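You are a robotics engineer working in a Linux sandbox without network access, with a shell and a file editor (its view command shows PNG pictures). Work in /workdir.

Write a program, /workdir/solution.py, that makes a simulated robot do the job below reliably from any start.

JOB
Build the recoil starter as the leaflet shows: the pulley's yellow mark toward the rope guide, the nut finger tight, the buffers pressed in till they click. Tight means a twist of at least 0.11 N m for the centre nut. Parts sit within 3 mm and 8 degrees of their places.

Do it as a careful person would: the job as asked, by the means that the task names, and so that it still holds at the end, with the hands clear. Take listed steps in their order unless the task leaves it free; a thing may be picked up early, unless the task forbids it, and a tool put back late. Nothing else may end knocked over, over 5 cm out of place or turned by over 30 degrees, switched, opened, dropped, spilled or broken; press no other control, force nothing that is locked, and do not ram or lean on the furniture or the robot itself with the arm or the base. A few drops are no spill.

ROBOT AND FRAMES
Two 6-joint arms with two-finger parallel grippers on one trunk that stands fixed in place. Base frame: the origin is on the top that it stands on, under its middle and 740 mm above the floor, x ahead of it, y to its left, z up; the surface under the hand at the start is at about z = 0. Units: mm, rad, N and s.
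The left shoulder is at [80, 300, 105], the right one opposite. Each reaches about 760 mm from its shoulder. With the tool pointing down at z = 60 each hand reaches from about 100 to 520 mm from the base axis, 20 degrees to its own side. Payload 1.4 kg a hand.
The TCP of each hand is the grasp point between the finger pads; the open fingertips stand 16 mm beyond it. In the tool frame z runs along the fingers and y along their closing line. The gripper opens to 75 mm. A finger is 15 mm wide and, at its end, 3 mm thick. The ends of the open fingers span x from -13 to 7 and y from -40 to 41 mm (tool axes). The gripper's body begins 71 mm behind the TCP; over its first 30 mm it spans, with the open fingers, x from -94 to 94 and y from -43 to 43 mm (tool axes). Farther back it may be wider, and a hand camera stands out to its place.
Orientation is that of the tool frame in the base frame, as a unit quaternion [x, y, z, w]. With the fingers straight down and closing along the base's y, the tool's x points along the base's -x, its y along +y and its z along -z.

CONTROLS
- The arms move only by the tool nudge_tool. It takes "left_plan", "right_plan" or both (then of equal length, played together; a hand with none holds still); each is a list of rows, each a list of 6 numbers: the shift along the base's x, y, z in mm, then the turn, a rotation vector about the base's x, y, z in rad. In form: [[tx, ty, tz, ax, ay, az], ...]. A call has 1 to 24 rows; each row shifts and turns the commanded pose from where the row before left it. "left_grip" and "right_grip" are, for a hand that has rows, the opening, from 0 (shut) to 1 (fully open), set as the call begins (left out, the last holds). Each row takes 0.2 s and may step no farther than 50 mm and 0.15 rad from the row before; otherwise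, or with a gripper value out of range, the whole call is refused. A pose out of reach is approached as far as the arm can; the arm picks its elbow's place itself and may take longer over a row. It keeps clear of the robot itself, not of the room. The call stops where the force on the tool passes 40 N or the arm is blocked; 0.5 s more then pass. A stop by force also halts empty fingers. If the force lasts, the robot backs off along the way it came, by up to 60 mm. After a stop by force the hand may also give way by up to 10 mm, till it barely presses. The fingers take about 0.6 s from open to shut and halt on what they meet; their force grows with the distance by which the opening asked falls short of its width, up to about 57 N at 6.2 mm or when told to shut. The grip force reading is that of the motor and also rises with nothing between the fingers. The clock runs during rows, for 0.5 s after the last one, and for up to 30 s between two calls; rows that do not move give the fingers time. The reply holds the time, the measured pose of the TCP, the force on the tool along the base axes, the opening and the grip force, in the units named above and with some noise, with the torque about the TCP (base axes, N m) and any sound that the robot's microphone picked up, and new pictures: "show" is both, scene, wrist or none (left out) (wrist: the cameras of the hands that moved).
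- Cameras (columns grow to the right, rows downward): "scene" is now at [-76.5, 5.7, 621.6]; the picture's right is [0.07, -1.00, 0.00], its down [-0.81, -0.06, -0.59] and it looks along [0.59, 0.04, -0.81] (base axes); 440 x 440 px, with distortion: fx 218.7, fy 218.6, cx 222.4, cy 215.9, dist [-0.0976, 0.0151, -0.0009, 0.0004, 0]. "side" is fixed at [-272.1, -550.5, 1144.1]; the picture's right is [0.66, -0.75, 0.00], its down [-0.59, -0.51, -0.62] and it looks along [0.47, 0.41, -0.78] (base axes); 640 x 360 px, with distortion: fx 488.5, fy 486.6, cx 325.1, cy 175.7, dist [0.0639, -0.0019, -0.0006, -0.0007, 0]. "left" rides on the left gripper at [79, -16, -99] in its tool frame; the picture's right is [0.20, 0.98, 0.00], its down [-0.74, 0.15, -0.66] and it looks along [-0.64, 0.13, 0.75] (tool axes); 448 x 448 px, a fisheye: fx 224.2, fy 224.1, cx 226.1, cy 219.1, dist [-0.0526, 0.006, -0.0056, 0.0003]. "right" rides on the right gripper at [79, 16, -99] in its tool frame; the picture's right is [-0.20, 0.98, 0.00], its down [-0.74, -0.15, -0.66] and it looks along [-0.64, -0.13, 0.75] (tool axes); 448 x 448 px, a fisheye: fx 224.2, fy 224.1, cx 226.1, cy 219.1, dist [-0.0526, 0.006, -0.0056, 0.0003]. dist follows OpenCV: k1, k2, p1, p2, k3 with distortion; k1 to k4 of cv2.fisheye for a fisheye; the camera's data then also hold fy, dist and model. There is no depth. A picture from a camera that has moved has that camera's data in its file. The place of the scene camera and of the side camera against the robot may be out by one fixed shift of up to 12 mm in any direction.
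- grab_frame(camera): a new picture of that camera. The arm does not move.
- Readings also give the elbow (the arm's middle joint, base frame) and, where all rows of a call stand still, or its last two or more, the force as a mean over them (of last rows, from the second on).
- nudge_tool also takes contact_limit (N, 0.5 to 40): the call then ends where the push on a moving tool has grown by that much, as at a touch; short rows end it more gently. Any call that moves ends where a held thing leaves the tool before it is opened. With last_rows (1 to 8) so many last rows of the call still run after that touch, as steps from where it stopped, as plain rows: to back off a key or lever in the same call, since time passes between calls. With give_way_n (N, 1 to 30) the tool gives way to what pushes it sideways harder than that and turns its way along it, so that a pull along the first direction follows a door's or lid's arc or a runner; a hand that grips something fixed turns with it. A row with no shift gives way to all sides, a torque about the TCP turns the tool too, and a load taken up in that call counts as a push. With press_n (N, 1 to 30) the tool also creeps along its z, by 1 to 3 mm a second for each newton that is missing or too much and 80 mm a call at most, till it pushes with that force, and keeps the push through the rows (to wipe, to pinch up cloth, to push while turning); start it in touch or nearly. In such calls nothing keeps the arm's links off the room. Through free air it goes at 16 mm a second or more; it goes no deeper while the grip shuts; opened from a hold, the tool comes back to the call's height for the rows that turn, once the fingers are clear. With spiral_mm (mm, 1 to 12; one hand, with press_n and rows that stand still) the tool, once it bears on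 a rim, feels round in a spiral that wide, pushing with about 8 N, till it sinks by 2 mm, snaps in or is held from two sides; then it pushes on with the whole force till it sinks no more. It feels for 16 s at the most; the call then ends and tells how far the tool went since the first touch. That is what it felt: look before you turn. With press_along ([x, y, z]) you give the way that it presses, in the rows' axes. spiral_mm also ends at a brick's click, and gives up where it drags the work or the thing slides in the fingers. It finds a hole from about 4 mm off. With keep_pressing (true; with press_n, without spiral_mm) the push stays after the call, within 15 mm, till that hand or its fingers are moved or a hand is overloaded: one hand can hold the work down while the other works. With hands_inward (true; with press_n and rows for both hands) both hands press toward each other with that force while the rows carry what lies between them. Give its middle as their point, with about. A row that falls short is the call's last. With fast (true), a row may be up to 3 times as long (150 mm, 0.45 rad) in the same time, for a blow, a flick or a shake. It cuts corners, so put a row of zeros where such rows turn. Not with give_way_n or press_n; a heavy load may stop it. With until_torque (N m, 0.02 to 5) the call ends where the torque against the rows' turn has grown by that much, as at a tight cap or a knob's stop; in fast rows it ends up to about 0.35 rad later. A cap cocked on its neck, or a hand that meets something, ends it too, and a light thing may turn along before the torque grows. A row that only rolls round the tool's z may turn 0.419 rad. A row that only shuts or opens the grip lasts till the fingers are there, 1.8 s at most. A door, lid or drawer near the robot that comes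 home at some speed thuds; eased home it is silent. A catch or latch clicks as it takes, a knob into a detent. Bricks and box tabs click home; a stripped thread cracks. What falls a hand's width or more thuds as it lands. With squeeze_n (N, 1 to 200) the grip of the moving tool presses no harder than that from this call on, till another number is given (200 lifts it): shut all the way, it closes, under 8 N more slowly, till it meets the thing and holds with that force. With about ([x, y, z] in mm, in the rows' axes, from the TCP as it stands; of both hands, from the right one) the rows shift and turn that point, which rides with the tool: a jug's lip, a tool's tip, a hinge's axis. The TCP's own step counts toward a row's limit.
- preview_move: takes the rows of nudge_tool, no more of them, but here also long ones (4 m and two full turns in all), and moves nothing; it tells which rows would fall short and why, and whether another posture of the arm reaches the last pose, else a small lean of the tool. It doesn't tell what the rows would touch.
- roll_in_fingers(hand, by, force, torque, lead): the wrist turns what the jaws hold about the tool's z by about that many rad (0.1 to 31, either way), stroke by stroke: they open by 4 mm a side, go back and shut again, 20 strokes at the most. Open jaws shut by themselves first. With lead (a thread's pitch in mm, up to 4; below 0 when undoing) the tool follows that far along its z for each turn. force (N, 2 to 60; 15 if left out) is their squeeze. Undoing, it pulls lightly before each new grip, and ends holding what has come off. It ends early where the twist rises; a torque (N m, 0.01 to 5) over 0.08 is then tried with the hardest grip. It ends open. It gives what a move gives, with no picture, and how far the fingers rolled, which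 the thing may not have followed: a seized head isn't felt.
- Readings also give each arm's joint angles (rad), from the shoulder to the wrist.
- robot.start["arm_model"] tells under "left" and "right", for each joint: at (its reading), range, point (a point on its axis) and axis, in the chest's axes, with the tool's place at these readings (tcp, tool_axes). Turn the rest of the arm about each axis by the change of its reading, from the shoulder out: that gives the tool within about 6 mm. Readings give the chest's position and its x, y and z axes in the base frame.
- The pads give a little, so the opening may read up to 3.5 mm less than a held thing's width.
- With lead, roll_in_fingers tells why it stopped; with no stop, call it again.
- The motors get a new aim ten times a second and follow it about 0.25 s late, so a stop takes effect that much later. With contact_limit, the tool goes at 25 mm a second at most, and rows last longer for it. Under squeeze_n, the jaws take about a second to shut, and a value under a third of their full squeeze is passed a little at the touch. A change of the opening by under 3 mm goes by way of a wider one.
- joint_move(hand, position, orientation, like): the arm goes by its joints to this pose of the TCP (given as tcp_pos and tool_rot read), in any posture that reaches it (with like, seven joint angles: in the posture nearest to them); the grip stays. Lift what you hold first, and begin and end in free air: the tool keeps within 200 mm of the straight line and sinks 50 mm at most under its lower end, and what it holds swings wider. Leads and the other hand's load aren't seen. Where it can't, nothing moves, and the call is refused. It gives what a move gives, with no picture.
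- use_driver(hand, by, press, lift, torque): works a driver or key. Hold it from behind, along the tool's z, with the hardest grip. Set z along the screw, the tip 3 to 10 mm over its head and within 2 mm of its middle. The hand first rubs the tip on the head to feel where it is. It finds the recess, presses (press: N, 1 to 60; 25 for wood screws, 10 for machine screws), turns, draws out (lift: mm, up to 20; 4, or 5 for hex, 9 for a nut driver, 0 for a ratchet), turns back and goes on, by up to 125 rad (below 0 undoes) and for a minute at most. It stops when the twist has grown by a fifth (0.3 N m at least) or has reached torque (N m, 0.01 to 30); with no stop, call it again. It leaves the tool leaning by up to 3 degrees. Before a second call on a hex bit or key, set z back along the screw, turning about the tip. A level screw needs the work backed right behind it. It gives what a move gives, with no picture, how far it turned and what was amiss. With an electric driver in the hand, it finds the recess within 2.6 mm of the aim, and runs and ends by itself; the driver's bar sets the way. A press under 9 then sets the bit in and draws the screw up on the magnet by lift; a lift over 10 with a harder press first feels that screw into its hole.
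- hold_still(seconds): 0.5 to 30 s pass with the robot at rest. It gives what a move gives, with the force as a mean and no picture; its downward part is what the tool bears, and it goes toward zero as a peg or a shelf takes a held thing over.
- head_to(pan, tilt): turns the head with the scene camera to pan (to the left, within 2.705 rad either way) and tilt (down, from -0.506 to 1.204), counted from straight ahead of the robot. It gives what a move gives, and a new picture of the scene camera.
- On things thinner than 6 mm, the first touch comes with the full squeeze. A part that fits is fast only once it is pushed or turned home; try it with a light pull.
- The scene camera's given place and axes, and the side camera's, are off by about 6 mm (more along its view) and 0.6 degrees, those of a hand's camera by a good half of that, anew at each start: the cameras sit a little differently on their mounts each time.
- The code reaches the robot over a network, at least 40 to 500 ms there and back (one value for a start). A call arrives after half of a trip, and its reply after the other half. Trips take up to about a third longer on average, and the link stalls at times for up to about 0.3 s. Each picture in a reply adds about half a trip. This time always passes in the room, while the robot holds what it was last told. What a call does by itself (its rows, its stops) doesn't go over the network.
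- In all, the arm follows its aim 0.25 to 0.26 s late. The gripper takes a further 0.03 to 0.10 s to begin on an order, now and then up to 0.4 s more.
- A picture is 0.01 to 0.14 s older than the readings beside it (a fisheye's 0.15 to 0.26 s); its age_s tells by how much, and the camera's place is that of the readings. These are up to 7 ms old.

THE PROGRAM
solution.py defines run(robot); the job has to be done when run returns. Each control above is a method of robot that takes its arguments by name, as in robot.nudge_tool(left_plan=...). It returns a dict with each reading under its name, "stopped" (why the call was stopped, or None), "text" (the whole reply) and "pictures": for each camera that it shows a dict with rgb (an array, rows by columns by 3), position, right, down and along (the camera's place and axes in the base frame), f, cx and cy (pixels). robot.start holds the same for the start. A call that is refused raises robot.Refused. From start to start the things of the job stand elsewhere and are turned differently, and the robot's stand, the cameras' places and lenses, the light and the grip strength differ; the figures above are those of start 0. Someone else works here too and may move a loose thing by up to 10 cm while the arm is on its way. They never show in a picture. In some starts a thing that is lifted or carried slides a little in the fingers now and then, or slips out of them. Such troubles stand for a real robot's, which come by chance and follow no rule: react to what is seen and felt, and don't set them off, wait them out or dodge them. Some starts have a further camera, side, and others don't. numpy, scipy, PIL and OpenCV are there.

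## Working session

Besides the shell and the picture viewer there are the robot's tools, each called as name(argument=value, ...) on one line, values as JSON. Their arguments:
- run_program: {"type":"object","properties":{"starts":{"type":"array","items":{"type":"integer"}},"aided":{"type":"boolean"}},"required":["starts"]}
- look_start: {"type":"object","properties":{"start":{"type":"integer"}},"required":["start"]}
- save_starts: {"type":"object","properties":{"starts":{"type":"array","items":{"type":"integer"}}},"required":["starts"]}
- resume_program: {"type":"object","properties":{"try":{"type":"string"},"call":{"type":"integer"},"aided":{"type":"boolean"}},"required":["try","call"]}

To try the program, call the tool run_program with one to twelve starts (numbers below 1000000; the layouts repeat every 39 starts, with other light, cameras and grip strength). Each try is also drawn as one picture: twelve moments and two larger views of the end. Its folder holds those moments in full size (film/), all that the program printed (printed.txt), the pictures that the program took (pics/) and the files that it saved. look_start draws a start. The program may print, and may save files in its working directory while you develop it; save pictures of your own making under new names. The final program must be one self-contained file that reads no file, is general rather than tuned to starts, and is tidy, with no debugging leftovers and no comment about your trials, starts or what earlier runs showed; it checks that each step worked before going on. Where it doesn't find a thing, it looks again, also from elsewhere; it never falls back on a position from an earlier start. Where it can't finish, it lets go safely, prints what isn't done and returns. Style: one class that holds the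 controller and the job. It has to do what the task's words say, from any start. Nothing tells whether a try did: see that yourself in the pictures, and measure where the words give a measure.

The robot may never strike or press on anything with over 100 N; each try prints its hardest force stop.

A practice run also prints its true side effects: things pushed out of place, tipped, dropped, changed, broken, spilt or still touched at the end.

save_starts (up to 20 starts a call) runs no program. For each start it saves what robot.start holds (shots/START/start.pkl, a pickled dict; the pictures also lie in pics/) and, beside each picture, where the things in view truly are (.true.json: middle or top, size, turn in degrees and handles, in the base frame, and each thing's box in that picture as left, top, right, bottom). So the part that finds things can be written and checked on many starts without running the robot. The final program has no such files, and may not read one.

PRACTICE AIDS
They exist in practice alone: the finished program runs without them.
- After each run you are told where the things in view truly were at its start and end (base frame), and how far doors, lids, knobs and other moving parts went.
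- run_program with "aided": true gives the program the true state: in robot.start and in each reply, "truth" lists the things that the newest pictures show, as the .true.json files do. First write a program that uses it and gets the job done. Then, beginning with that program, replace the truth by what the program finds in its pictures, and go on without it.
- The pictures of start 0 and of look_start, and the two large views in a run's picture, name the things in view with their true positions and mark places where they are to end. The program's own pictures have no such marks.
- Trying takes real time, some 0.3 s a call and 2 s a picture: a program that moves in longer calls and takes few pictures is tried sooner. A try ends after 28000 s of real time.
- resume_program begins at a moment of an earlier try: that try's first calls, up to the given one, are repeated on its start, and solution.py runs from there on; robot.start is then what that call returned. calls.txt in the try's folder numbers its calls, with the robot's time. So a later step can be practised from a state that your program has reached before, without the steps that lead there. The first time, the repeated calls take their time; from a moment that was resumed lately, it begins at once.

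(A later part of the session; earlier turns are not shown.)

```bash
cd /workdir && cat src/n_handling.py
```

```text
    def nearer_hand(self, point):
        return min(self.hands, key=lambda hand: abs(np.linalg.norm((point - arm_base(hand))[:2]) - 250) - 40 * (hand == self.working))

    def views_of(self, point, distance, rolls=(-0.9, 0.9), hand=None):
        """Close pictures of a point from two sides."""
        hand, views = hand or self.nearer_hand(point), []
        for roll in sorted(rolls, key=lambda roll: abs(roll - posture_of(hand, self.tool(hand))[5])):
            for more, pitch in itertools.product((0, 30, 70), (0.1, 0.4, -0.3, -0.6)):
                pose = self.viewpoint(hand, point, distance + more, pitch, 0, roll)
                if clearances(self.room(hand), hand_balls(FULL_GAP), pose).min() > 14 and self.try_travel(hand, pose):
                    views.append(self.look(hand))
                    break
        return [self.place_view(view) for view in views]

    def loose(self, kind):
        return [t for t in self.things if t.kind == kind and t.pose is not None and not t.fitted]

    def fitted(self, kind):
        return [t for t in self.things if t.kind == kind and t.fitted]

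    def on_shaft(self, pose):
        return np.linalg.norm(pose[:2, 3] - self.housing[:2, 3]) < 5

    def in_housing(self, pose):
        return abs(carry(inverse(self.housing), pose[:3, 3])[:2]).max() < 70

    def lift(self, thing):
        return max(HOVER, STUD_TOP + 12 - carry(thing.pose, BODY[thing.kind].corners)[:, 2].min()) if self.on_shaft(thing.pose) else HOVER

    def locate(self, kind):
        """A loose part of that kind, just now seen from close by; the one last handled, if it can be found."""
        near, self.clue, searches = self.clue, None, 0
        for attempt in range(8):
            known = sorted(self.loose(kind), key=lambda t: (not self.in_housing(t.pose), -t.score))
            if near is None and known:
                near = middle_of(kind, known[0].pose)
            if near is None:
                if searches < 4:
                    self.search(kind, searches)
                searches += 1
                continue
            near = np.r_[near[:2], min(near[2], ground(near, self.floors()) + 20)]
            self.take_stock(self.views_of(near, 45 + 0.5 * BODY[kind].radius + 10 * (attempt % 3)), kind, near)
            for thing in sorted(self.loose(kind), key=lambda t: np.linalg.norm(middle_of(kind, t.pose) - near)):
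                if thing.fresh and np.linalg.norm((middle_of(kind, thing.pose) - near)[:2]) < 45:
                    DEBUG('located', kind, thing.score, middle_of(kind, thing.pose), 'tilt', tilt_of(thing.pose) / DEG, TRUE(self, kind))
                    return thing
            if len(self.loose(kind)) + len(self.fitted(kind)) < KIND[kind].count:
                self.take_stock(self.views_of(near, 140, (-1.7, 0, 1.7)), kind)
            near = None
        raise Trouble(f"no {kind} is to be found")

    def follow_hints(self, kind):
        """Looks closely at the likeliest places where distant pictures have hinted at such a part."""
        explained = [middle_of(t.kind, t.pose) for t in self.things if t.pose is not None and t.score > 1.5 * GOOD_FIT]
        for _ in range(3):
            self.hints = [hint for hint in self.hints
                          if hint.kind != kind or all(np.linalg.norm((hint.spot - spot)[:2]) > 18 for spot in explained)]
            hints = [hint for hint in self.hints if hint.kind == kind]
            if hints and not self.loose(kind):
                explained.append(max(hints, key=lambda hint: hint.score).spot)
                DEBUG('hint', kind, explained[-1], len(hints))
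                self.take_stock(self.views_of(explained[-1] + 5 * Z, 70), kind)
        self.hints = [hint for hint in self.hints if hint.kind != kind]

    def search(self, kind, attempt):
        """Looks over the whole bench again for a part; at the second attempt, also under the baffle."""
        self.follow_hints(kind)
        if attempt == 1 and kind != "baffle" and self.loose("baffle") and not self.loose(kind):
            self.clue = spot = middle_of("baffle", self.loose("baffle")[0].pose)
            with contextlib.suppress(NoWay):
                self.transfer(self.locate("baffle"), [])
            self.take_stock(self.views_of(spot, 90), kind)
        for hand in sorted(self.hands, key=lambda hand: hand != self.working):
            if not self.loose(kind):
                views = self.views_of(carry(self.housing, FLOOR * Z), 130, [attempt % 3 - 1], hand)
                self.take_stock(views + self.survey(hand, views, 7, 120 + 50 * (attempt % 2)), kind)
                self.follow_hints(kind)

    # ------------------------------------------------------------ planning

    def free_spots(self, thing):
        """Clear spots on the bench: near the thing, between the arms, and handy for each arm."""
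        points = carry(self.housing, grid((-340, -250), (340, 130), 15.0, 8.0).reshape(-1, 3))
        clear = distances(self.room(None, [thing]), points)[1:].min(0) - BODY[thing.kind].radius
        left, right = (np.linalg.norm((points - arm_base(hand))[:, :2], axis=1) for hand in HANDS)
        between, spots = np.maximum(left, right), []
        cramped = np.where(clear > 8, 3 * np.maximum(75 - clear, 0), np.inf)
        for way in (np.linalg.norm(points - thing.pose[:3, 3], axis=1), between, between, abs(left - 280), abs(right - 280)):
            best = np.argmin(way + cramped)
            if np.isfinite(cramped[best]):
                spots.append(points[best] * [1, 1, 0])
                cramped[np.linalg.norm(points - points[best], axis=1) < 50] = np.inf
        return spots

    def base(self, kind):
        return self.fitted("pulley")[0].pose if kind == "pawl" else self.housing

    def seats(self, thing):
        """The poses in which such a part is fitted, as far as no other one is there."""
        seats = [self.base(thing.kind) @ seat for seat in SEATS[thing.kind]]
        others = [t for t in self.fitted(thing.kind) + self.loose(thing.kind) if t is not thing]
        return [seat for seat in seats if all(extent(seat, t.pose, 0) > 8 for t in others)]

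    def ledges(self, thing):
        """Where a pawl can lie to be taken by its ends: on its back across a corner of the housing's plate."""
        poses = [shift(*(PLATE - 5.5) * corner, PLATE_TOP) @ turn(angle * DEG * Z) @ PAWL_ON_BACK @ shift(5, -4, -3.3)
                 for corner in CORNERS for angle in range(5, 360, 10) if thing.kind == "pawl"]
        return [self.housing @ pose for pose in poses if (abs(carry(pose, (-7, 17.3, 4))[:2]) - PLATE).max() > 3]

    def distrust(self, hand, tools):
        """What tool poses cost for being like those that have failed."""
        return sum(weight * resemblance(tools, pose, width) for side, pose, weight, width in self.failures if side == hand)

    def plan(self, thing, seats, slack=0.0):
        """The first of the transfers that bring a thing to one of the seats or, with none, to another spot."""
        kind, room, turns = thing.kind, self.room(None, [thing]), symmetries(thing.kind)
        hands = self.hands
        holds = list(itertools.product(hands, GRASPS[kind]))
        in_part = np.array([turns @ grasp.pose for grasp in GRASPS[kind]])
        places, tools, costs, gaps, passed = [], ([], []), ([], []), {}, {}

        def add(pose, role):
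            places.append((pose, role))
            lift, margin = (self.lift(thing), 0.02) if len(places) == 1 else (max(HOVER, (KIND[kind].entry + 12) * (role == "seat")), 0.05)
            for k, poses in enumerate((pose @ in_part, leaving(kind, role, pose, pose @ in_part))):
                tools[k].append(np.vstack([poses] * len(hands)))
                cost = np.vstack([strain(hand, poses, lift, self.error[hand], margin) + self.distrust(hand, poses) for hand in hands])
                cost += [[grasp.cost * (4 if role == "seat" else 1) if k else TRANSFER] for _, grasp in holds]
                steep = tools[k][-1][..., 2, 2] < (-0.45 if kind == "pawl" or role == "seat" else -0.7)
                costs[k].append(np.where(steep & (k == 1 or role != "seat"), cost, np.inf))

        def passes(k, place, hold, way):
            step, tool = (k, place, hold, way), tools[k][place][hold, way]
            if step not in passed:
                passed[step] = self.passable(holds[hold][0], gaps[step], tool)
            if not passed[step]:
                costs[k][place] += resemblance(tools[k][place], tool, 25 * DEG)
                costs[k][place][hold, way] = np.inf
            return passed[step]

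        def search(goals):
            least = [np.array([cost.min(1) for cost in side]) for side in costs]
            while len(passed) < 30:
                total, chain = cheapest_chain(*least, goals)
                steps = [(k, place, hold, costs[k][place][hold].argmin())
                         for source, hold, target in chain for k, place in enumerate((source, target))]
                unchecked = [step for step in steps if step not in gaps]
                if not unchecked and (total > 100 or all(passes(*step) for step in steps[:2])):
                    return total, steps
                for k, place, hold, way in unchecked:
                    cost, gaps[k, place, hold, way] = crowding(room, tools[k][place][hold, way], holds[hold][1].width,
                                                               k, slack * (place == 0))
                    costs[k][place][hold, way] += cost
                for k, place, _, _ in steps:
                    least[k][place] = costs[k][place].min(1)
            return np.inf, []

        thing.pose = settled(kind, thing.pose, self.floors(kind))
        add(thing.pose, "bench")
        for role, poses in (("seat", seats), ("ledge", seats and self.ledges(thing))):
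            for pose in poses:
                add(pose, role)
        goals = range(1, len(seats) + 1)
        total, steps = search(goals) if seats else (np.inf, [])
        if total > (len(steps) + 1) * TRANSFER * 0.8:
            for spot, rest in itertools.product(self.free_spots(thing), KIND[kind].stands):
                for yaw in headings(kind, rest, 30 * DEG):
                    add(resting(kind, rest, yaw, spot), "bench")
            total, steps = search(goals or [k for k, (pose, _) in enumerate(places) if extent(pose, thing.pose, 0) > 40 + BODY[kind].radius])
        DEBUG('plan', kind, round(total, 1), [(holds[h][0][0], int(p), places[p][1][0], int(h) % len(in_part), (posture_of(holds[h][0], tools[k][p][h, w])[3:] / DEG).round().astype(int).tolist(), gaps[k, p, h, w]) for k, p, h, w in steps])
        if total > 100:
            raise NoWay(f"there is no way to take the {kind}")
        (_, _, hold, way), (_, place, _, other_way) = steps[:2]
        hand, grasp = holds[hold]
        spin = turns[other_way] @ inverse(turns[way])
        return SimpleNamespace(hand=hand, grasp=turns[way] @ grasp.pose, width=grasp.width,
                               gaps=[gaps[step] for step in steps[:2]],
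                               target=tools[1][place][hold, other_way] @ inverse(turns[way] @ grasp.pose),
                               rest=places[place][0] @ spin, role=places[place][1], base=self.base(kind))

    def plan_push(self, thing):
        """The hand, its pose and the shift with which to push a thing to where it is easier to take."""
        room, middle, options = self.room(None, [thing]), middle_of(thing.kind, thing.pose), []
        for angle in np.arange(0, 360, 22.5) * DEG:
            ahead = carry(turn(angle * Z), X)
            spots, tools = middle + ahead * np.arange(0, 61, 10)[:, None], shoves(thing.kind, thing.pose, ahead)
            clear = distances(room, spots)[1:].min(0)
            reach = np.array([np.linalg.norm((spots - arm_base(hand))[:, :2], axis=1) for hand in self.hands])
            ease = np.minimum(clear, 40) - np.maximum(abs(reach - 320) - 130, 0).min(0)
            for hand, k in itertools.product(self.hands, (3, 6)):
                if ease[k] > ease[0] + 6 and clear[:k + 1].min() > min(clear[0], BODY[thing.kind].radius) - 1.5:
                    slide = shift(*ahead * (10 * k + 5))
                    costs = (sum(strain(hand, poses, HOVER, self.error[hand]) for poses in (tools, slide @ tools))
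                             + self.distrust(hand, tools) + 2 * tools[:, 2, 2] - ease[k] / 25)
                    options += [(cost, hand, tool, slide) for cost, tool in zip(costs, tools) if cost < 50]
        roomy = (option[1:] for option in sorted(options, key=lambda option: option[0])
                 if all(crowding(room, pose, PUSH_GAP - 5, False)[0] < 3 for pose in (option[2], option[3] @ option[2])))
        for hand, tool, slide in itertools.islice(roomy, 120):
            if self.passable(hand, PUSH_GAP, tool, slide @ tool):
                return hand, tool, slide
        raise NoWay(f"there is no way to push the {thing.kind}")

    # ------------------------------------------------------------ handling

    def others(self, *without):
        """What can hide a part in a close picture."""
        return [(body, self.housing) for body in (HOUSING, SHAFT, RING)] + [
            (BODY[t.kind], t.pose) for t in self.things if t.fitted and not any(t is other for other in without)]

    def grip(self, thing, way):
        """Takes hold of a thing. Gives the pose in which a last look has shown it."""
        hand, body = way.hand, BODY[thing.kind]
        self.travel(hand, shift(z=HOVER) @ thing.pose @ way.grasp, way.gaps[0])
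        view = self.look(hand)
        from_above = unit(view.pose[:3, 3] - thing.pose[:3, 3])[2] > 0.4
        doubt = spread(2, 2, 0.3, 0.3, 0.3, 2) if from_above else spread(1, 1, 0.8, 0.3, 0.3, 1)
        seen = max((fit(body, shift(x, y) @ thing.pose, [view], doubt, (5, 4, 3, 2, 1.5), self.others(thing), thing.pose)
                    for x, y in [(0, 0), *2 * np.array(CORNERS)]), key=lambda f: f.score)
        DEBUG('hover', seen.score, seen.count, step_between(thing.pose, seen.pose) / UNITS)
        if seen.score < min(0.45 * thing.score, GOOD_FIT):
            if thing.score < 1.2 * GOOD_FIT:
                thing.pose = None
            raise Trouble(f"the {thing.kind} is no longer in its place")
        self.handled.add(thing.kind)
        self.descend(hand, seen.pose @ way.grasp, (15, 8), np.clip((way.gaps[0] - way.width) / 7, 0.7, 2))
        self.descend(hand, seen.pose @ way.grasp, (0,), 2.5)
        in_tool = inverse(self.tool(hand)) @ seen.pose
        self.set_gap(hand, 0, squeeze_n=SQUEEZE)
        DEBUG('gripped', self.gap(hand), self.reply[hand + '_grip_force'], step_between(inverse(way.grasp), in_tool) / UNITS)
        in_tool[1, 3] = inverse(way.grasp)[1, 3]
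        if not max(way.width - 4.5, 1) < self.gap(hand) < way.width + 2:
            self.let_go(hand, way.gaps[0])
            raise Trouble(f"the fingers have missed the {thing.kind}")
        self.held = SimpleNamespace(part=thing, hand=hand, pose=in_tool, gap=self.gap(hand), width=way.width)
        return seen.pose

    def swing(self, hand, pose, grasp, angle, **options):
        """Takes the tool round the axis of a part that stands in that pose."""
        angles = np.linspace(0, angle, int(abs(angle) / 0.14) + 2)[1:]
        return self.send(hand, [self.to_read(hand, pose @ turn(a * Z) @ grasp) for a in angles], **options)

    def twist(self, thing, seat):
        """Turns a part, without lifting it, till it stands as the seat does."""
        way = self.plan(thing, [seat])
        if way.role != "seat":
            raise NoWay(f"there is no way to turn the {thing.kind}")
        pose = self.grip(thing, way)
        angle = step_between(thing.pose, seat)[5]
        self.swing(way.hand, pose, way.grasp, angle)
        self.move_with_pawls(thing, thing.pose @ turn(angle * Z))
        self.let_go(way.hand, way.gaps[1])
        self.look(way.hand)

    def push(self, thing):
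        hand, tool, slide = self.plan_push(thing)
        DEBUG('push', thing.kind, hand, slide[:3, 3], posture_of(hand, tool)[3:] / DEG)
        self.handled.add(thing.kind)
        self.failures.append((hand, tool, 1.0, 30 * DEG))
        self.travel(hand, shift(z=HOVER) @ tool, PUSH_GAP)
        self.descend(hand, tool, (14, 0), 2.5)
        self.send(hand, [self.to_read(hand, shift(*share * slide[:3, 3]) @ tool) for share in (0.35, 0.7, 1, 0.9)], stride=5)
        thing.pose = slide @ thing.pose
        self.clue = middle_of(thing.kind, thing.pose)
        self.rise(hand, HOVER)

    def rise(self, hand, height):
        self.move(hand, within_reach(hand, posture_of(hand, shift(z=height) @ self.tool(hand)), 0.01, self.error[hand]), stride=10)

    def let_go(self, hand, gap):
        self.held = None
        self.set_gap(hand, gap)
        self.rise(hand, HOVER)

    def check_hold(self):
        """Looks how the part lies in the fingers."""
        held = self.held
        view = self.look(held.hand)
        in_tool = SimpleNamespace(**vars(view))
        back = inverse(view.tool)
        in_tool.pose, in_tool.blockers = back @ view.pose, [(body, back @ pose) for body, pose in view.blockers]
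        seen = fit_in_hand(held.part.kind, held.pose, in_tool, [(body, back @ pose) for body, pose in self.others(held.part)])
        DEBUG('in hand', seen.score, seen.count, step_between(held.pose, seen.pose) / UNITS, 'gap', self.gap(held.hand))
        held.pose = seen.pose
        return view

    def set_down(self, way):
        """Lays the held part on the bench or, with more care, on a ledge."""
        hand, thing = way.hand, self.held.part
        goal = way.target @ inverse(self.held.pose)
        self.travel(hand, shift(z=HOVER) @ goal)
        if way.role == "ledge":
            goal = self.check_hold().drift @ way.target @ inverse(self.held.pose)
            self.descend(hand, goal, (12, 4), 0.8)
        else:
            self.descend(hand, goal, (6,), 4)
        self.move(hand, shift(z=self.lower(hand, goal, 0)) @ goal)
        self.let_go(hand, way.gaps[1])
        thing.pose, self.clue = way.rest, middle_of(thing.kind, way.rest)

    def put_away(self):
        """After a step that has failed: lays a held part down where it came from or on a free spot, and lifts the hand."""
        held = self.held
        if not held or self.gap(held.hand) < 1:
            if held:
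                held.part.pose = None
            if self.working:
                self.let_go(self.working, max(self.gap(self.working), 24))
            return
        hand, thing = held.hand, held.part
        poses = [thing.pose] * (not self.in_housing(thing.pose))
        poses += [resting(thing.kind, thing.pose - shift(*thing.pose[:3, 3]) + np.eye(4), yaw, spot)
                  for spot in self.free_spots(thing) for yaw in np.arange(0, 360, 30) * DEG]
        if self.in_housing(self.tool(hand)):
            self.rise(hand, max(TRAVEL_HEIGHT - self.tool(hand)[2, 3], 0))
        for pose in poses:
            tool = pose @ inverse(held.pose)
            cost, gap = crowding(self.room(None, [thing]), shift(z=2) @ tool, held.width, True)
            if np.isfinite(cost + strain(hand, tool, HOVER, self.error[hand], 0.01)):
                self.set_down(SimpleNamespace(hand=hand, role="bench", target=pose, rest=pose, gaps=(gap, gap)))
                return
        raise NoWay(f"there is no place to lay down the {thing.kind}")

    def insert(self, way):
        """Lowers the held part into its seat, trying beside it where it is held up, and lets go of it there."""
        hand, thing = way.hand, self.held.part
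        kind, height = thing.kind, KIND[thing.kind].entry
        self.travel(hand, shift(z=height + 16) @ way.target @ inverse(self.held.pose))
        tried, clicks = 0, self.clicks
        for _ in FEELERS:
            if tried % 2 == 0:
                target = self.check_hold().drift @ self.base(kind) @ inverse(way.base) @ way.target
            goal = shift(*FEELERS[tried]) @ target @ inverse(self.held.pose)
            self.descend(hand, goal, (height + 7, height + 2.5), 0.6)
            reached = self.lower(hand, goal, 0 if kind == "pawl" else -3)
            DEBUG('insert', kind, *FEELERS[tried], reached)
            home = reached < 2.5
            if kind == "buffer" and reached < 5:
                for push in (13, 18, 24, 32):
                    if self.clicks == clicks:
                        self.move(hand, shift(z=reached - push) @ goal, stride=4)
                reached = -self.lag(hand, goal)[2]
                home = self.clicks > clicks or (reached < 2.5 and tried > 1)
                DEBUG('pressed', reached, self.clicks - clicks)
            self.move(hand, shift(z=reached + (1 if home else 12)) @ goal, stride=6)
            if home:
                thing.pose = self.base(kind) @ inverse(way.base) @ way.rest
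                self.clue = middle_of(kind, thing.pose)
                self.let_go(hand, way.gaps[1])
                return
            tried, height = (tried + 1) * (reached > height - 5), reached
        raise Trouble(f"the {kind} does not go into its place")

    def wrench_way(self, nut):
        """The grasp with which the nut can be turned farthest, and the headings of the nut between which that is."""
        room, yaws, options = self.room(None, [nut]), np.arange(0, 720, 5) * DEG, []
        for hand, grasp in itertools.product(self.hands, GRASPS["nut"][:len(SLANTS)]):
            tools = np.array([self.housing @ SEATS["nut"][0] @ turn(yaw * Z) @ grasp.pose for yaw in yaws])
            easy = strain(hand, tools, HOVER, self.error[hand], 0.1) < 0.9
            easy &= self.joints(hand, tools)[:, 3] < PITCH_LIMIT
            easy[easy] = [clearances(room, hand_balls(26), tool).min() > 1 for tool in tools[easy]]
            for (run,) in patches(easy)[:1]:
                options.append((grasp.cost * 5 - min((np.ptp(yaws[run]) - INCH) // FLAT, 3) - 0.3 * (hand == self.working),
                                SimpleNamespace(hand=hand, grasp=grasp.pose, width=grasp.width, gaps=(26, 26), span=yaws[run[[0, -1]]])))
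        DEBUG('wrench', sorted((round(float(c), 2), w.hand, int(np.ptp(w.span) / DEG)) for c, w in options)[:2])
        return min(options, key=lambda option: option[0])[1]

    def twisting(self, hand):
        """The mean torque against a clockwise turn."""
        readings = []
        for _ in range(3):
            self.send(hand, [])
            readings.append(self.reply[hand + "_torque"][2])
        return np.mean(readings)

    def tighten(self, nut):
        """Runs the nut down its thread, stroke by stroke, and inches on from where it binds till it is tight."""
        way = self.wrench_way(nut)
        hand, (end, start) = way.hand, way.span
        flats = heading(nut.pose[:, 0]) - heading(self.housing[:, 0])
        yaw, height = start - (start - flats) % FLAT, min(middle_of("nut", nut.pose)[2] - 6 - NUT_SEAT, THREAD)
        nut.pose = self.housing @ shift(z=NUT_SEAT + max(height, 0)) @ turn(yaw * Z)
        axis = shift(*(self.grip(nut, way) - nut.pose)[:2, 3]) @ self.housing
        self.held, frictions, binding = None, [], False

        def standing(press=0.0):
            return axis @ shift(z=NUT_SEAT + max(height, 0) - press) @ turn(yaw * Z)

        while height > -0.5 * THREAD:
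            if yaw - end < INCH:
                self.move(hand, standing() @ way.grasp, gap=way.gaps[0], rest=2)
                back = (start - yaw) // FLAT * FLAT
                self.swing(hand, standing(), way.grasp, back)
                yaw += back
                self.trim(hand, self.lag(hand, standing() @ way.grasp))
                self.move(hand, standing() @ way.grasp, gap=0, rest=5)
            if self.gap(hand) < 10:
                raise Trouble("the fingers have lost the nut")
            turned, guard = (-INCH, {}) if binding else (end - yaw, {"until_torque": TIGHT})
            stopped = self.swing(hand, standing(3), way.grasp, turned, squeeze_n=200, **guard)
            if stopped:
                now = heading((inverse(axis) @ self.tool(hand) @ inverse(way.grasp))[:, 0])
                turned = wrapped(now - yaw - turned / 2) + turned / 2
            yaw, height = yaw + turned, height + LEAD * min(turned, -0.3) / (2 * np.pi)
            torque = self.twisting(hand) if binding else self.reply[hand + "_torque"][2]
            twist = torque - np.median(frictions or [0.04])
            DEBUG('stroke', stopped, turned / DEG, height, 'gap', self.gap(hand), twist, self.reply[hand + '_wrist_force'], self.lag(hand, standing() @ way.grasp) / UNITS)
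            if binding and twist > TIGHT - 0.02:
                self.move(hand, self.tool(hand))
                self.let_go(hand, way.gaps[1])
                nut.pose, self.tight = standing(), True
                return
            if not (binding or stopped):
                frictions.append(torque)
            binding = bool(stopped) or twist > 0.3 * TIGHT
        raise Trouble("the nut does not get tight")
```

```bash
cd /workdir && cat src/p_job.py src/g_grasps.py; cat mains/full.py; cat build
```

```text
    # ------------------------------------------------------------ the job

    def transfer(self, thing, seats, slack=0.0):
        """Takes a thing one stage toward one of the seats or, with none, to another spot."""
        way = self.plan(thing, seats, slack)
        tool = thing.pose @ way.grasp
        try:
            self.grip(thing, way)
            self.rise(way.hand, self.lift(thing))
            tool = way.target @ way.grasp
            if way.role == "seat":
                self.insert(way)
            else:
                self.set_down(way)
        except Trouble:
            self.failures.append((way.hand, tool, 2.5, 30 * DEG))
            raise

    def neighbours(self, thing):
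        """The other loose parts, nearest first, each with the distance of its middle from the thing, seen from above."""
        room, found = room_of([(BULK[thing.kind], thing.pose)]), []
        for other in (t for kind in SEATS for t in self.loose(kind) if t is not thing and not self.in_housing(t.pose)):
            plumb = np.linspace(middle_of(other.kind, other.pose) * [1, 1, 0], top_of(other.kind, other.pose), 12)
            found.append((distances(room, plumb).min() - 60 * (other.kind == "baffle"), other))
        return sorted(found, key=lambda pair: pair[0])

    def set_aside(self, other, thing):
        self.clue = middle_of(other.kind, other.pose)
        spot = middle_of(thing.kind, thing.pose)
        self.transfer(self.locate(other.kind), [])
        self.clue = spot

    def advance(self, thing):
        """Moves a part on toward its seat. Where the fingers have no room, moves the part or its neighbours aside."""
        neighbours, seats = self.neighbours(thing), self.seats(thing)
        on_it = [other for distance, other in neighbours if distance < 5 and BODY[other.kind].radius < BODY[thing.kind].radius]
        remedies = [(self.set_aside, other, thing) for other in on_it] + [(self.transfer, thing, seats), (self.push, thing)]
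        remedies += [(self.set_aside, other, thing) for distance, other in neighbours if distance < 70]
        for remedy, *arguments in remedies:
            try:
                return remedy(*arguments)
            except NoWay:
                if self.held or thing.pose is None:
                    raise
        self.transfer(thing, seats, 3.0)

    def misfit(self, thing):
        """The free seat nearest to a thing, in the thing's own symmetry, and the step from there to the thing."""
        seat = min((seat @ spin for seat in self.seats(thing) for spin in symmetries(thing.kind)),
                   key=lambda pose: extent(pose, thing.pose, 5))
        return seat, step_between(seat, thing.pose)

    def fit_next(self, kind):
        """Looks at a loose part of that kind. Counts it as fitted if it sits right, and otherwise does what it needs next."""
        DEBUG(CK(self))
        thing = self.locate(kind)
        seat, off = self.misfit(thing)
        DEBUG('   misfit', kind, off / UNITS)
        leaning = np.linalg.norm(off[3:5]) > max(7 * DEG, 2.6 / BODY[kind].radius)
        if leaning or np.linalg.norm(off[:2]) > 2.6 or not -4 - THREAD * (kind == "nut") < off[2] < 2:
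            self.advance(thing)
        elif kind == "nut" and not (self.tight and off[2] < 2 - THREAD):
            self.tighten(thing)
        elif kind in ("pulley", "pawl") and abs(off[5]) > 3.5 * DEG:
            self.twist(thing, seat)
        elif KIND[kind].order > 4 or abs(off[5]) < 6.5 * DEG:
            thing.pose, thing.fitted = seat @ turn(off[5] * Z), True
        else:
            self.advance(thing)

    def true_pulley(self):
        """Turns the pulley back if work on it has turned its mark away from the notch."""
        for pulley in self.fitted("pulley"):
            seat = self.housing @ SEATS["pulley"][0]
            if abs(step_between(seat, pulley.pose)[5]) > 3 * DEG:
                self.views_of(top_of("pulley", seat), 60, [0.0])
                if abs(step_between(seat, pulley.pose)[5]) > 2.5 * DEG:
                    with contextlib.suppress(NoWay):
                        self.twist(pulley, seat)

    def fit_all(self, kind):
        troubles = 0
        for _ in range(12 * KIND[kind].count):
            if len(self.fitted(kind)) == KIND[kind].count:
                return
            try:
                self.fit_next(kind)
                if kind in ("pawl", "bush", "retainer", "nut"):
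                    self.true_pulley()
            except Trouble as trouble:
                DEBUG('TROUBLE', trouble)
                troubles += 1
                if troubles > 3 + KIND[kind].count:
                    raise trouble
                self.recover()
        raise Trouble(f"the {kind} does not come to sit right")

    def recover(self):
        for _ in range(3):
            with contextlib.suppress(Trouble):
                return self.put_away()
        raise Trouble("the hand cannot be freed")

    def prepare(self):
        """Calibrates the arms on the housing and finds the parts. One arm may do if the other is too far off."""
        for hand in HANDS:
            self.park(hand, 0)
            self.park(hand)
        first = self.find_housing()
        views = self.calibrate(first)
        if np.linalg.norm(self.housing[:3, 3] - arm_base(OTHER[first])) < 640:
            with contextlib.suppress(Trouble):
                views += self.calibrate(OTHER[first])
        for hand in self.hands[::-1]:
            views += self.survey(hand, views, 14 // len(self.hands), 170)
        views = [self.place_view(view) for view in views]
        DEBUG(SURVEY(self, views))
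        self.find_leaflet(views)
        self.take_stock(views)
        self.find_clutter(views)

    def assemble(self):
        for kind in SEATS:
            self.fit_all(kind)
            if kind == "pawl" and not self.fitted("bush"):
                for pawl in self.fitted(kind):
                    pawl.fitted = False
                self.fit_all(kind)

    def run(self):
        try:
            self.prepare()
            self.assemble()
        except (Trouble, self.robot.Refused) as trouble:
            missing = [kind for kind in SEATS if len(self.fitted(kind)) < KIND[kind].count]
            print(f"Not finished: {trouble}. Still to be fitted: {', '.join(missing)}.")
            with contextlib.suppress(Trouble):
                self.recover()
        if self.working:
            with contextlib.suppress(Trouble):
                self.park(self.working)


# ---------------------------------------------------------------- grasps, and ways from one place to another

STEEPEST = 36 * DEG
POLE_BEARING = heading(-arm_base("right"))


def grasps(centre, width, reach, pitches, spins=(0,), frame=np.eye(4)):
    """Ways to hold a part round a centre, with the fingertips reaching that far past it."""
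    found = []
    for spin, pitch in itertools.product(np.array(spins) * DEG, np.array(pitches) * DEG):
        depth = max(2.5, (reach - 5.5 * abs(np.sin(pitch))) / np.cos(pitch))
        pose = shift(*centre) @ frame @ turn(spin * Z) @ turn(-pitch * Y) @ DOWN @ shift(-0.7, 0, depth - TIP)
        found.append(SimpleNamespace(pose=pose, width=width, cost=pitch ** 2))
    return found


def symmetries(kind):
    """The turns that leave a part looking the same."""
    flips = [np.eye(4)] + [shift(z=2 * BODY[kind].middle[2]) @ UPSIDE_DOWN] * KIND[kind].reversible
    return np.array([turn(angle * Z) @ flip for flip in flips
                     for angle in np.linspace(0, 2 * np.pi, KIND[kind].order, endpoint=False)])


SLANTS, STEEP, FEW_SLANTS = (-24, -12, 0, 12, 24, 36), (-54, 54), (-36, -18, 0, 25, 44)
ALL_SLANTS = (*SLANTS, -35, 44)
GRASPS = {
    "cassette": grasps((0, 0, 8), 52, 3.5, SLANTS, [*range(-40, 41, 20), *range(140, 221, 20)]),
    "disc": grasps((0, 0, 0.75), 52, 4.5, SLANTS),
    "pulley": grasps((0, 0, 19), 54, 5, SLANTS, range(0, 360, 20)),
    "pawl": grasps((-2.3, 11, 4), 8, 2.5, [0], (90, 270), inverse(PAWL_ON_BACK))
    + grasps((-1, 11.3, 4), 8, 2.5, (-15, 15), (90, 270), inverse(PAWL_ON_BACK))
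    + grasps((-3.3, 5.8, 6), 24.5, 3.2, SLANTS[:5], (15.4, 195.4))
    + grasps((-3.3, 5.8, 6.5), 24.5, 6.7, (-38, -41, -45), [17])
    + grasps((-3.3, 5.8, 6.5), 24.5, 6.7, (53, 57, 61), [197])
    + grasps((0, 0, -6), 5.2, 4, (-36, 36) + STEEP, (-8.4, 171.6), UPSIDE_DOWN),
    "bush": grasps((0, 0, 6), 19.8, 4, ALL_SLANTS) + grasps((0, 0, 5), 19.8, 6, STEEP)
    + grasps((0, 0, 9), 19.8, 5, (-90, -66, 66, 90)) + grasps((0, 5, 4.5), 9, 4, FEW_SLANTS, frame=inverse(ON_SIDE)),
    "retainer": grasps((0, 0, 8.5), 21, 4.5, ALL_SLANTS),
    "nut": grasps((0, 0, 8), 13.9, 5, ALL_SLANTS, [90]) + grasps((0, 0, 6.5), 16, 5.5, STEEP)
    + grasps((0, 0, 10), 16, 4, (-90, 90)) + grasps((-2, 0, 6), 12, 4, FEW_SLANTS, [90], inverse(ON_FLANK)),
    "guide": grasps((0, 0, 13), 15, 5, ALL_SLANTS) + grasps((0, 0, 11), 20, 5, STEEP + FEW_SLANTS, [90])
    + grasps((0, 0, 11), 15, 6, STEEP),
    "baffle": [g for a in range(0, 90, 15)
               for g in grasps(carry(turn(a * DEG * Z), (0, 46.85, 10)), 4.1, 5.5, (*SLANTS[1:], 44), (a, a + 180))],
    "buffer": grasps((0, 0, 17), 19, 4.5, ALL_SLANTS) + grasps((0, 0, 16.5), 19, 6, (*STEEP, -90, 90))
    + grasps((0, 0, 14), 19, 5.5, (-36, 0, 36), frame=UPSIDE_DOWN),
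}
PUSH_GAP = 6
PUSHERS = np.array([turn(spin * DEG * Z) @ turn(-pitch * DEG * Y) @ turn(lean * DEG * X) @ DOWN
                    for spin, pitch, lean in itertools.product(range(0, 360, 90), range(-45, 46, 15), range(-40, 41, 20))])


def eased(tools, steepest, pivot, lift):
    """Tool poses that lie too flat are raised: tipped about the pivot, and lifted by so much for each radian."""
    axis = tools[..., :3, 2]
    excess = np.clip(np.arccos(np.clip(-axis[..., 2], -1, 1)) - steepest, 0, 20 * DEG)
    tips = np.tile(np.eye(4), (*excess.shape, 1, 1))
    turns = unit(np.cross(axis, -Z)) * excess[..., None]
    tips[..., :3, :3] = Rotation.from_rotvec(turns.reshape(-1, 3)).as_matrix().reshape(*excess.shape, 3, 3)
    tips[..., :3, 3] = pivot - tips[..., :3, :3] @ pivot + lift * excess[..., None] * Z
    return tips @ tools


def leaving(kind, role, pose, tools):
    """The tool poses from which a part, once let go, falls into its pose on the bench, on a ledge or in its seat."""
    if role == "bench":
        return eased(tools, STEEPEST, middle_of(kind, pose), 0.6 * BODY[kind].radius)
    return shift(z=KIND[kind].drop) @ tools


def strain(hand, tools, lift, error, margin=0.05):
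    """How awkward the arm finds these tool poses and those a lift above them; infinite if out of reach."""
    q = np.array([true_joints(hand, shift(z=up) @ tools, error) for up in (0, lift)])
    over = np.maximum(q[..., 3] - PITCH_LIMIT, 0)
    q[..., 3] = np.minimum(q[..., 3], PITCH_LIMIT - 0.05)
    spare = leeway(q).min(0) * ((abs(q[0, ..., 0] - POLE_BEARING) > 0.3) | (q[0, ..., 2] > 2.45))
    cost = 0.02 / np.maximum(spare, 0.02) + 0.5 * (1 + tools[..., 2, 2]) + 10 * over[0] + 4 * over[1]
    return np.where((spare > margin) & (over[0] < 0.21 - margin) & (over[1] < 0.33 - margin), cost, np.inf)


def crowding(room, tool, width, leaving, slack=0.0):
    """How cramped a grasp is (infinite if the hand has no room), and the opening with which to come or go."""
    options, tool = [], shift(z=3.0 * (tool[2, 2] > -0.5)) @ tool
    for margin in (12, 8, 5, 1.5)[:3 + leaving]:
        balls = hand_balls(round(width + margin))
        clear = min(clearances(room, balls, shift(z=up) @ tool).min() for up in (1.5, 8, 18)) + slack
        bulk = clearances(room, balls[balls[:, 2] < -20], tool).min() + slack
        cost = 3 / margin + 1 / min(clear, 4) + 2 / (bulk + 1) - 0.5 if clear > 0.3 and bulk > 1 else np.inf
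        options.append((cost, width + max(margin, 4)))
        if clear > 4 or clear < -6:
            break
    return min(options)


def resemblance(tools, tool, angle):
    """From 0 to 1, how like that pose the others are: in about the same place, and turned by less than the angle."""
    near = np.linalg.norm(tools[..., :3, 3] - tool[:3, 3], axis=-1) < 4 + 40 * angle
    return near * np.exp(((tools[..., :3, :3] * tool[:3, :3]).sum((-1, -2)) - 3) / angle ** 2)


def shoves(kind, pose, ahead):
    """Tool poses from which the fingertips can push a part along the bench in that direction."""
    corners, aside = carry(pose, BODY[kind].corners), np.cross(Z, ahead)
    tools = turn(heading(ahead) * Z) @ PUSHERS
    for tool in tools:
        tips = carry(tool, hand_balls(PUSH_GAP)[:, :3])
        tips = tips[tips[:, 2] < tips[:, 2].min() + np.ptp(corners[:, 2])]
        lowest = tips[tips[:, 2] < tips[:, 2].min() + 6].mean(0)
        tool[:3, 3] = (ahead * ((corners @ ahead).min() - (tips @ ahead).max() - 4) + aside * ((middle_of(kind, pose) - lowest) @ aside)
                       + Z * (corners[:, 2].min() + 2 - tips[:, 2].min()))
    return tools


def cheapest_chain(take, leave, goals):
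    """The cheapest series of transfers (from, hold, to) from place 0 to a goal, given costs by place and hold."""
    cost, chains = np.r_[0, np.full(len(take) - 1, np.inf)], [[] for _ in take]
    for _ in range(4):
        holding = cost[:, None] + take
        reached, source = holding.min(0) + leave, holding.argmin(0)
        chains = [chains[source[hold]] + [(source[hold], hold, place)] if reached[place, hold] < cost[place] else chains[place]
                  for place, hold in enumerate(reached.argmin(1))]
        cost = np.minimum(cost, reached.min(1))
    best = min(goals, key=lambda place: cost[place])
    return cost[best], chains[best]



def run(robot):
    R, b, resumed = begin(robot)
    if resumed: b.prepare = lambda: None
    try: b.run()
    except Exception: print(traceback.format_exc()[-700:]); DEBUG(traceback.format_exc())
    DEBUG('END', [(t.kind, t.fitted) for t in b.things if not t.fitted], 'cpu', time.process_time())
#!/bin/bash
# [CK="run:start:call ..."] ./build main.py : dev build with the given main;  ./build : final build
cd /workdir
if [ -n "$1" ]; then cat src/[a-y]_*.py tools/debug_head.py "$@" > solution.py
python3 - $CK >> solution.py <<'E'
import sys,glob,base64,zlib
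d={}
for a in sys.argv[1:]:
    r,s,c=map(int,a.split(':')); f=glob.glob('runs/%03d_start%d/ck_%d_*'%(r,s,c))[0]; d[float(f.split('_')[-1][:-4])]=base64.b64encode(zlib.compress(open(f,'rb').read()))
print('SAVED =',d)
E
else cat src/[a-z]_*.py | grep -v '^ *DEBUG(' > solution.py; fi
./py -c "compile(open('solution.py').read(),'s','exec')" && wc -l solution.py
```

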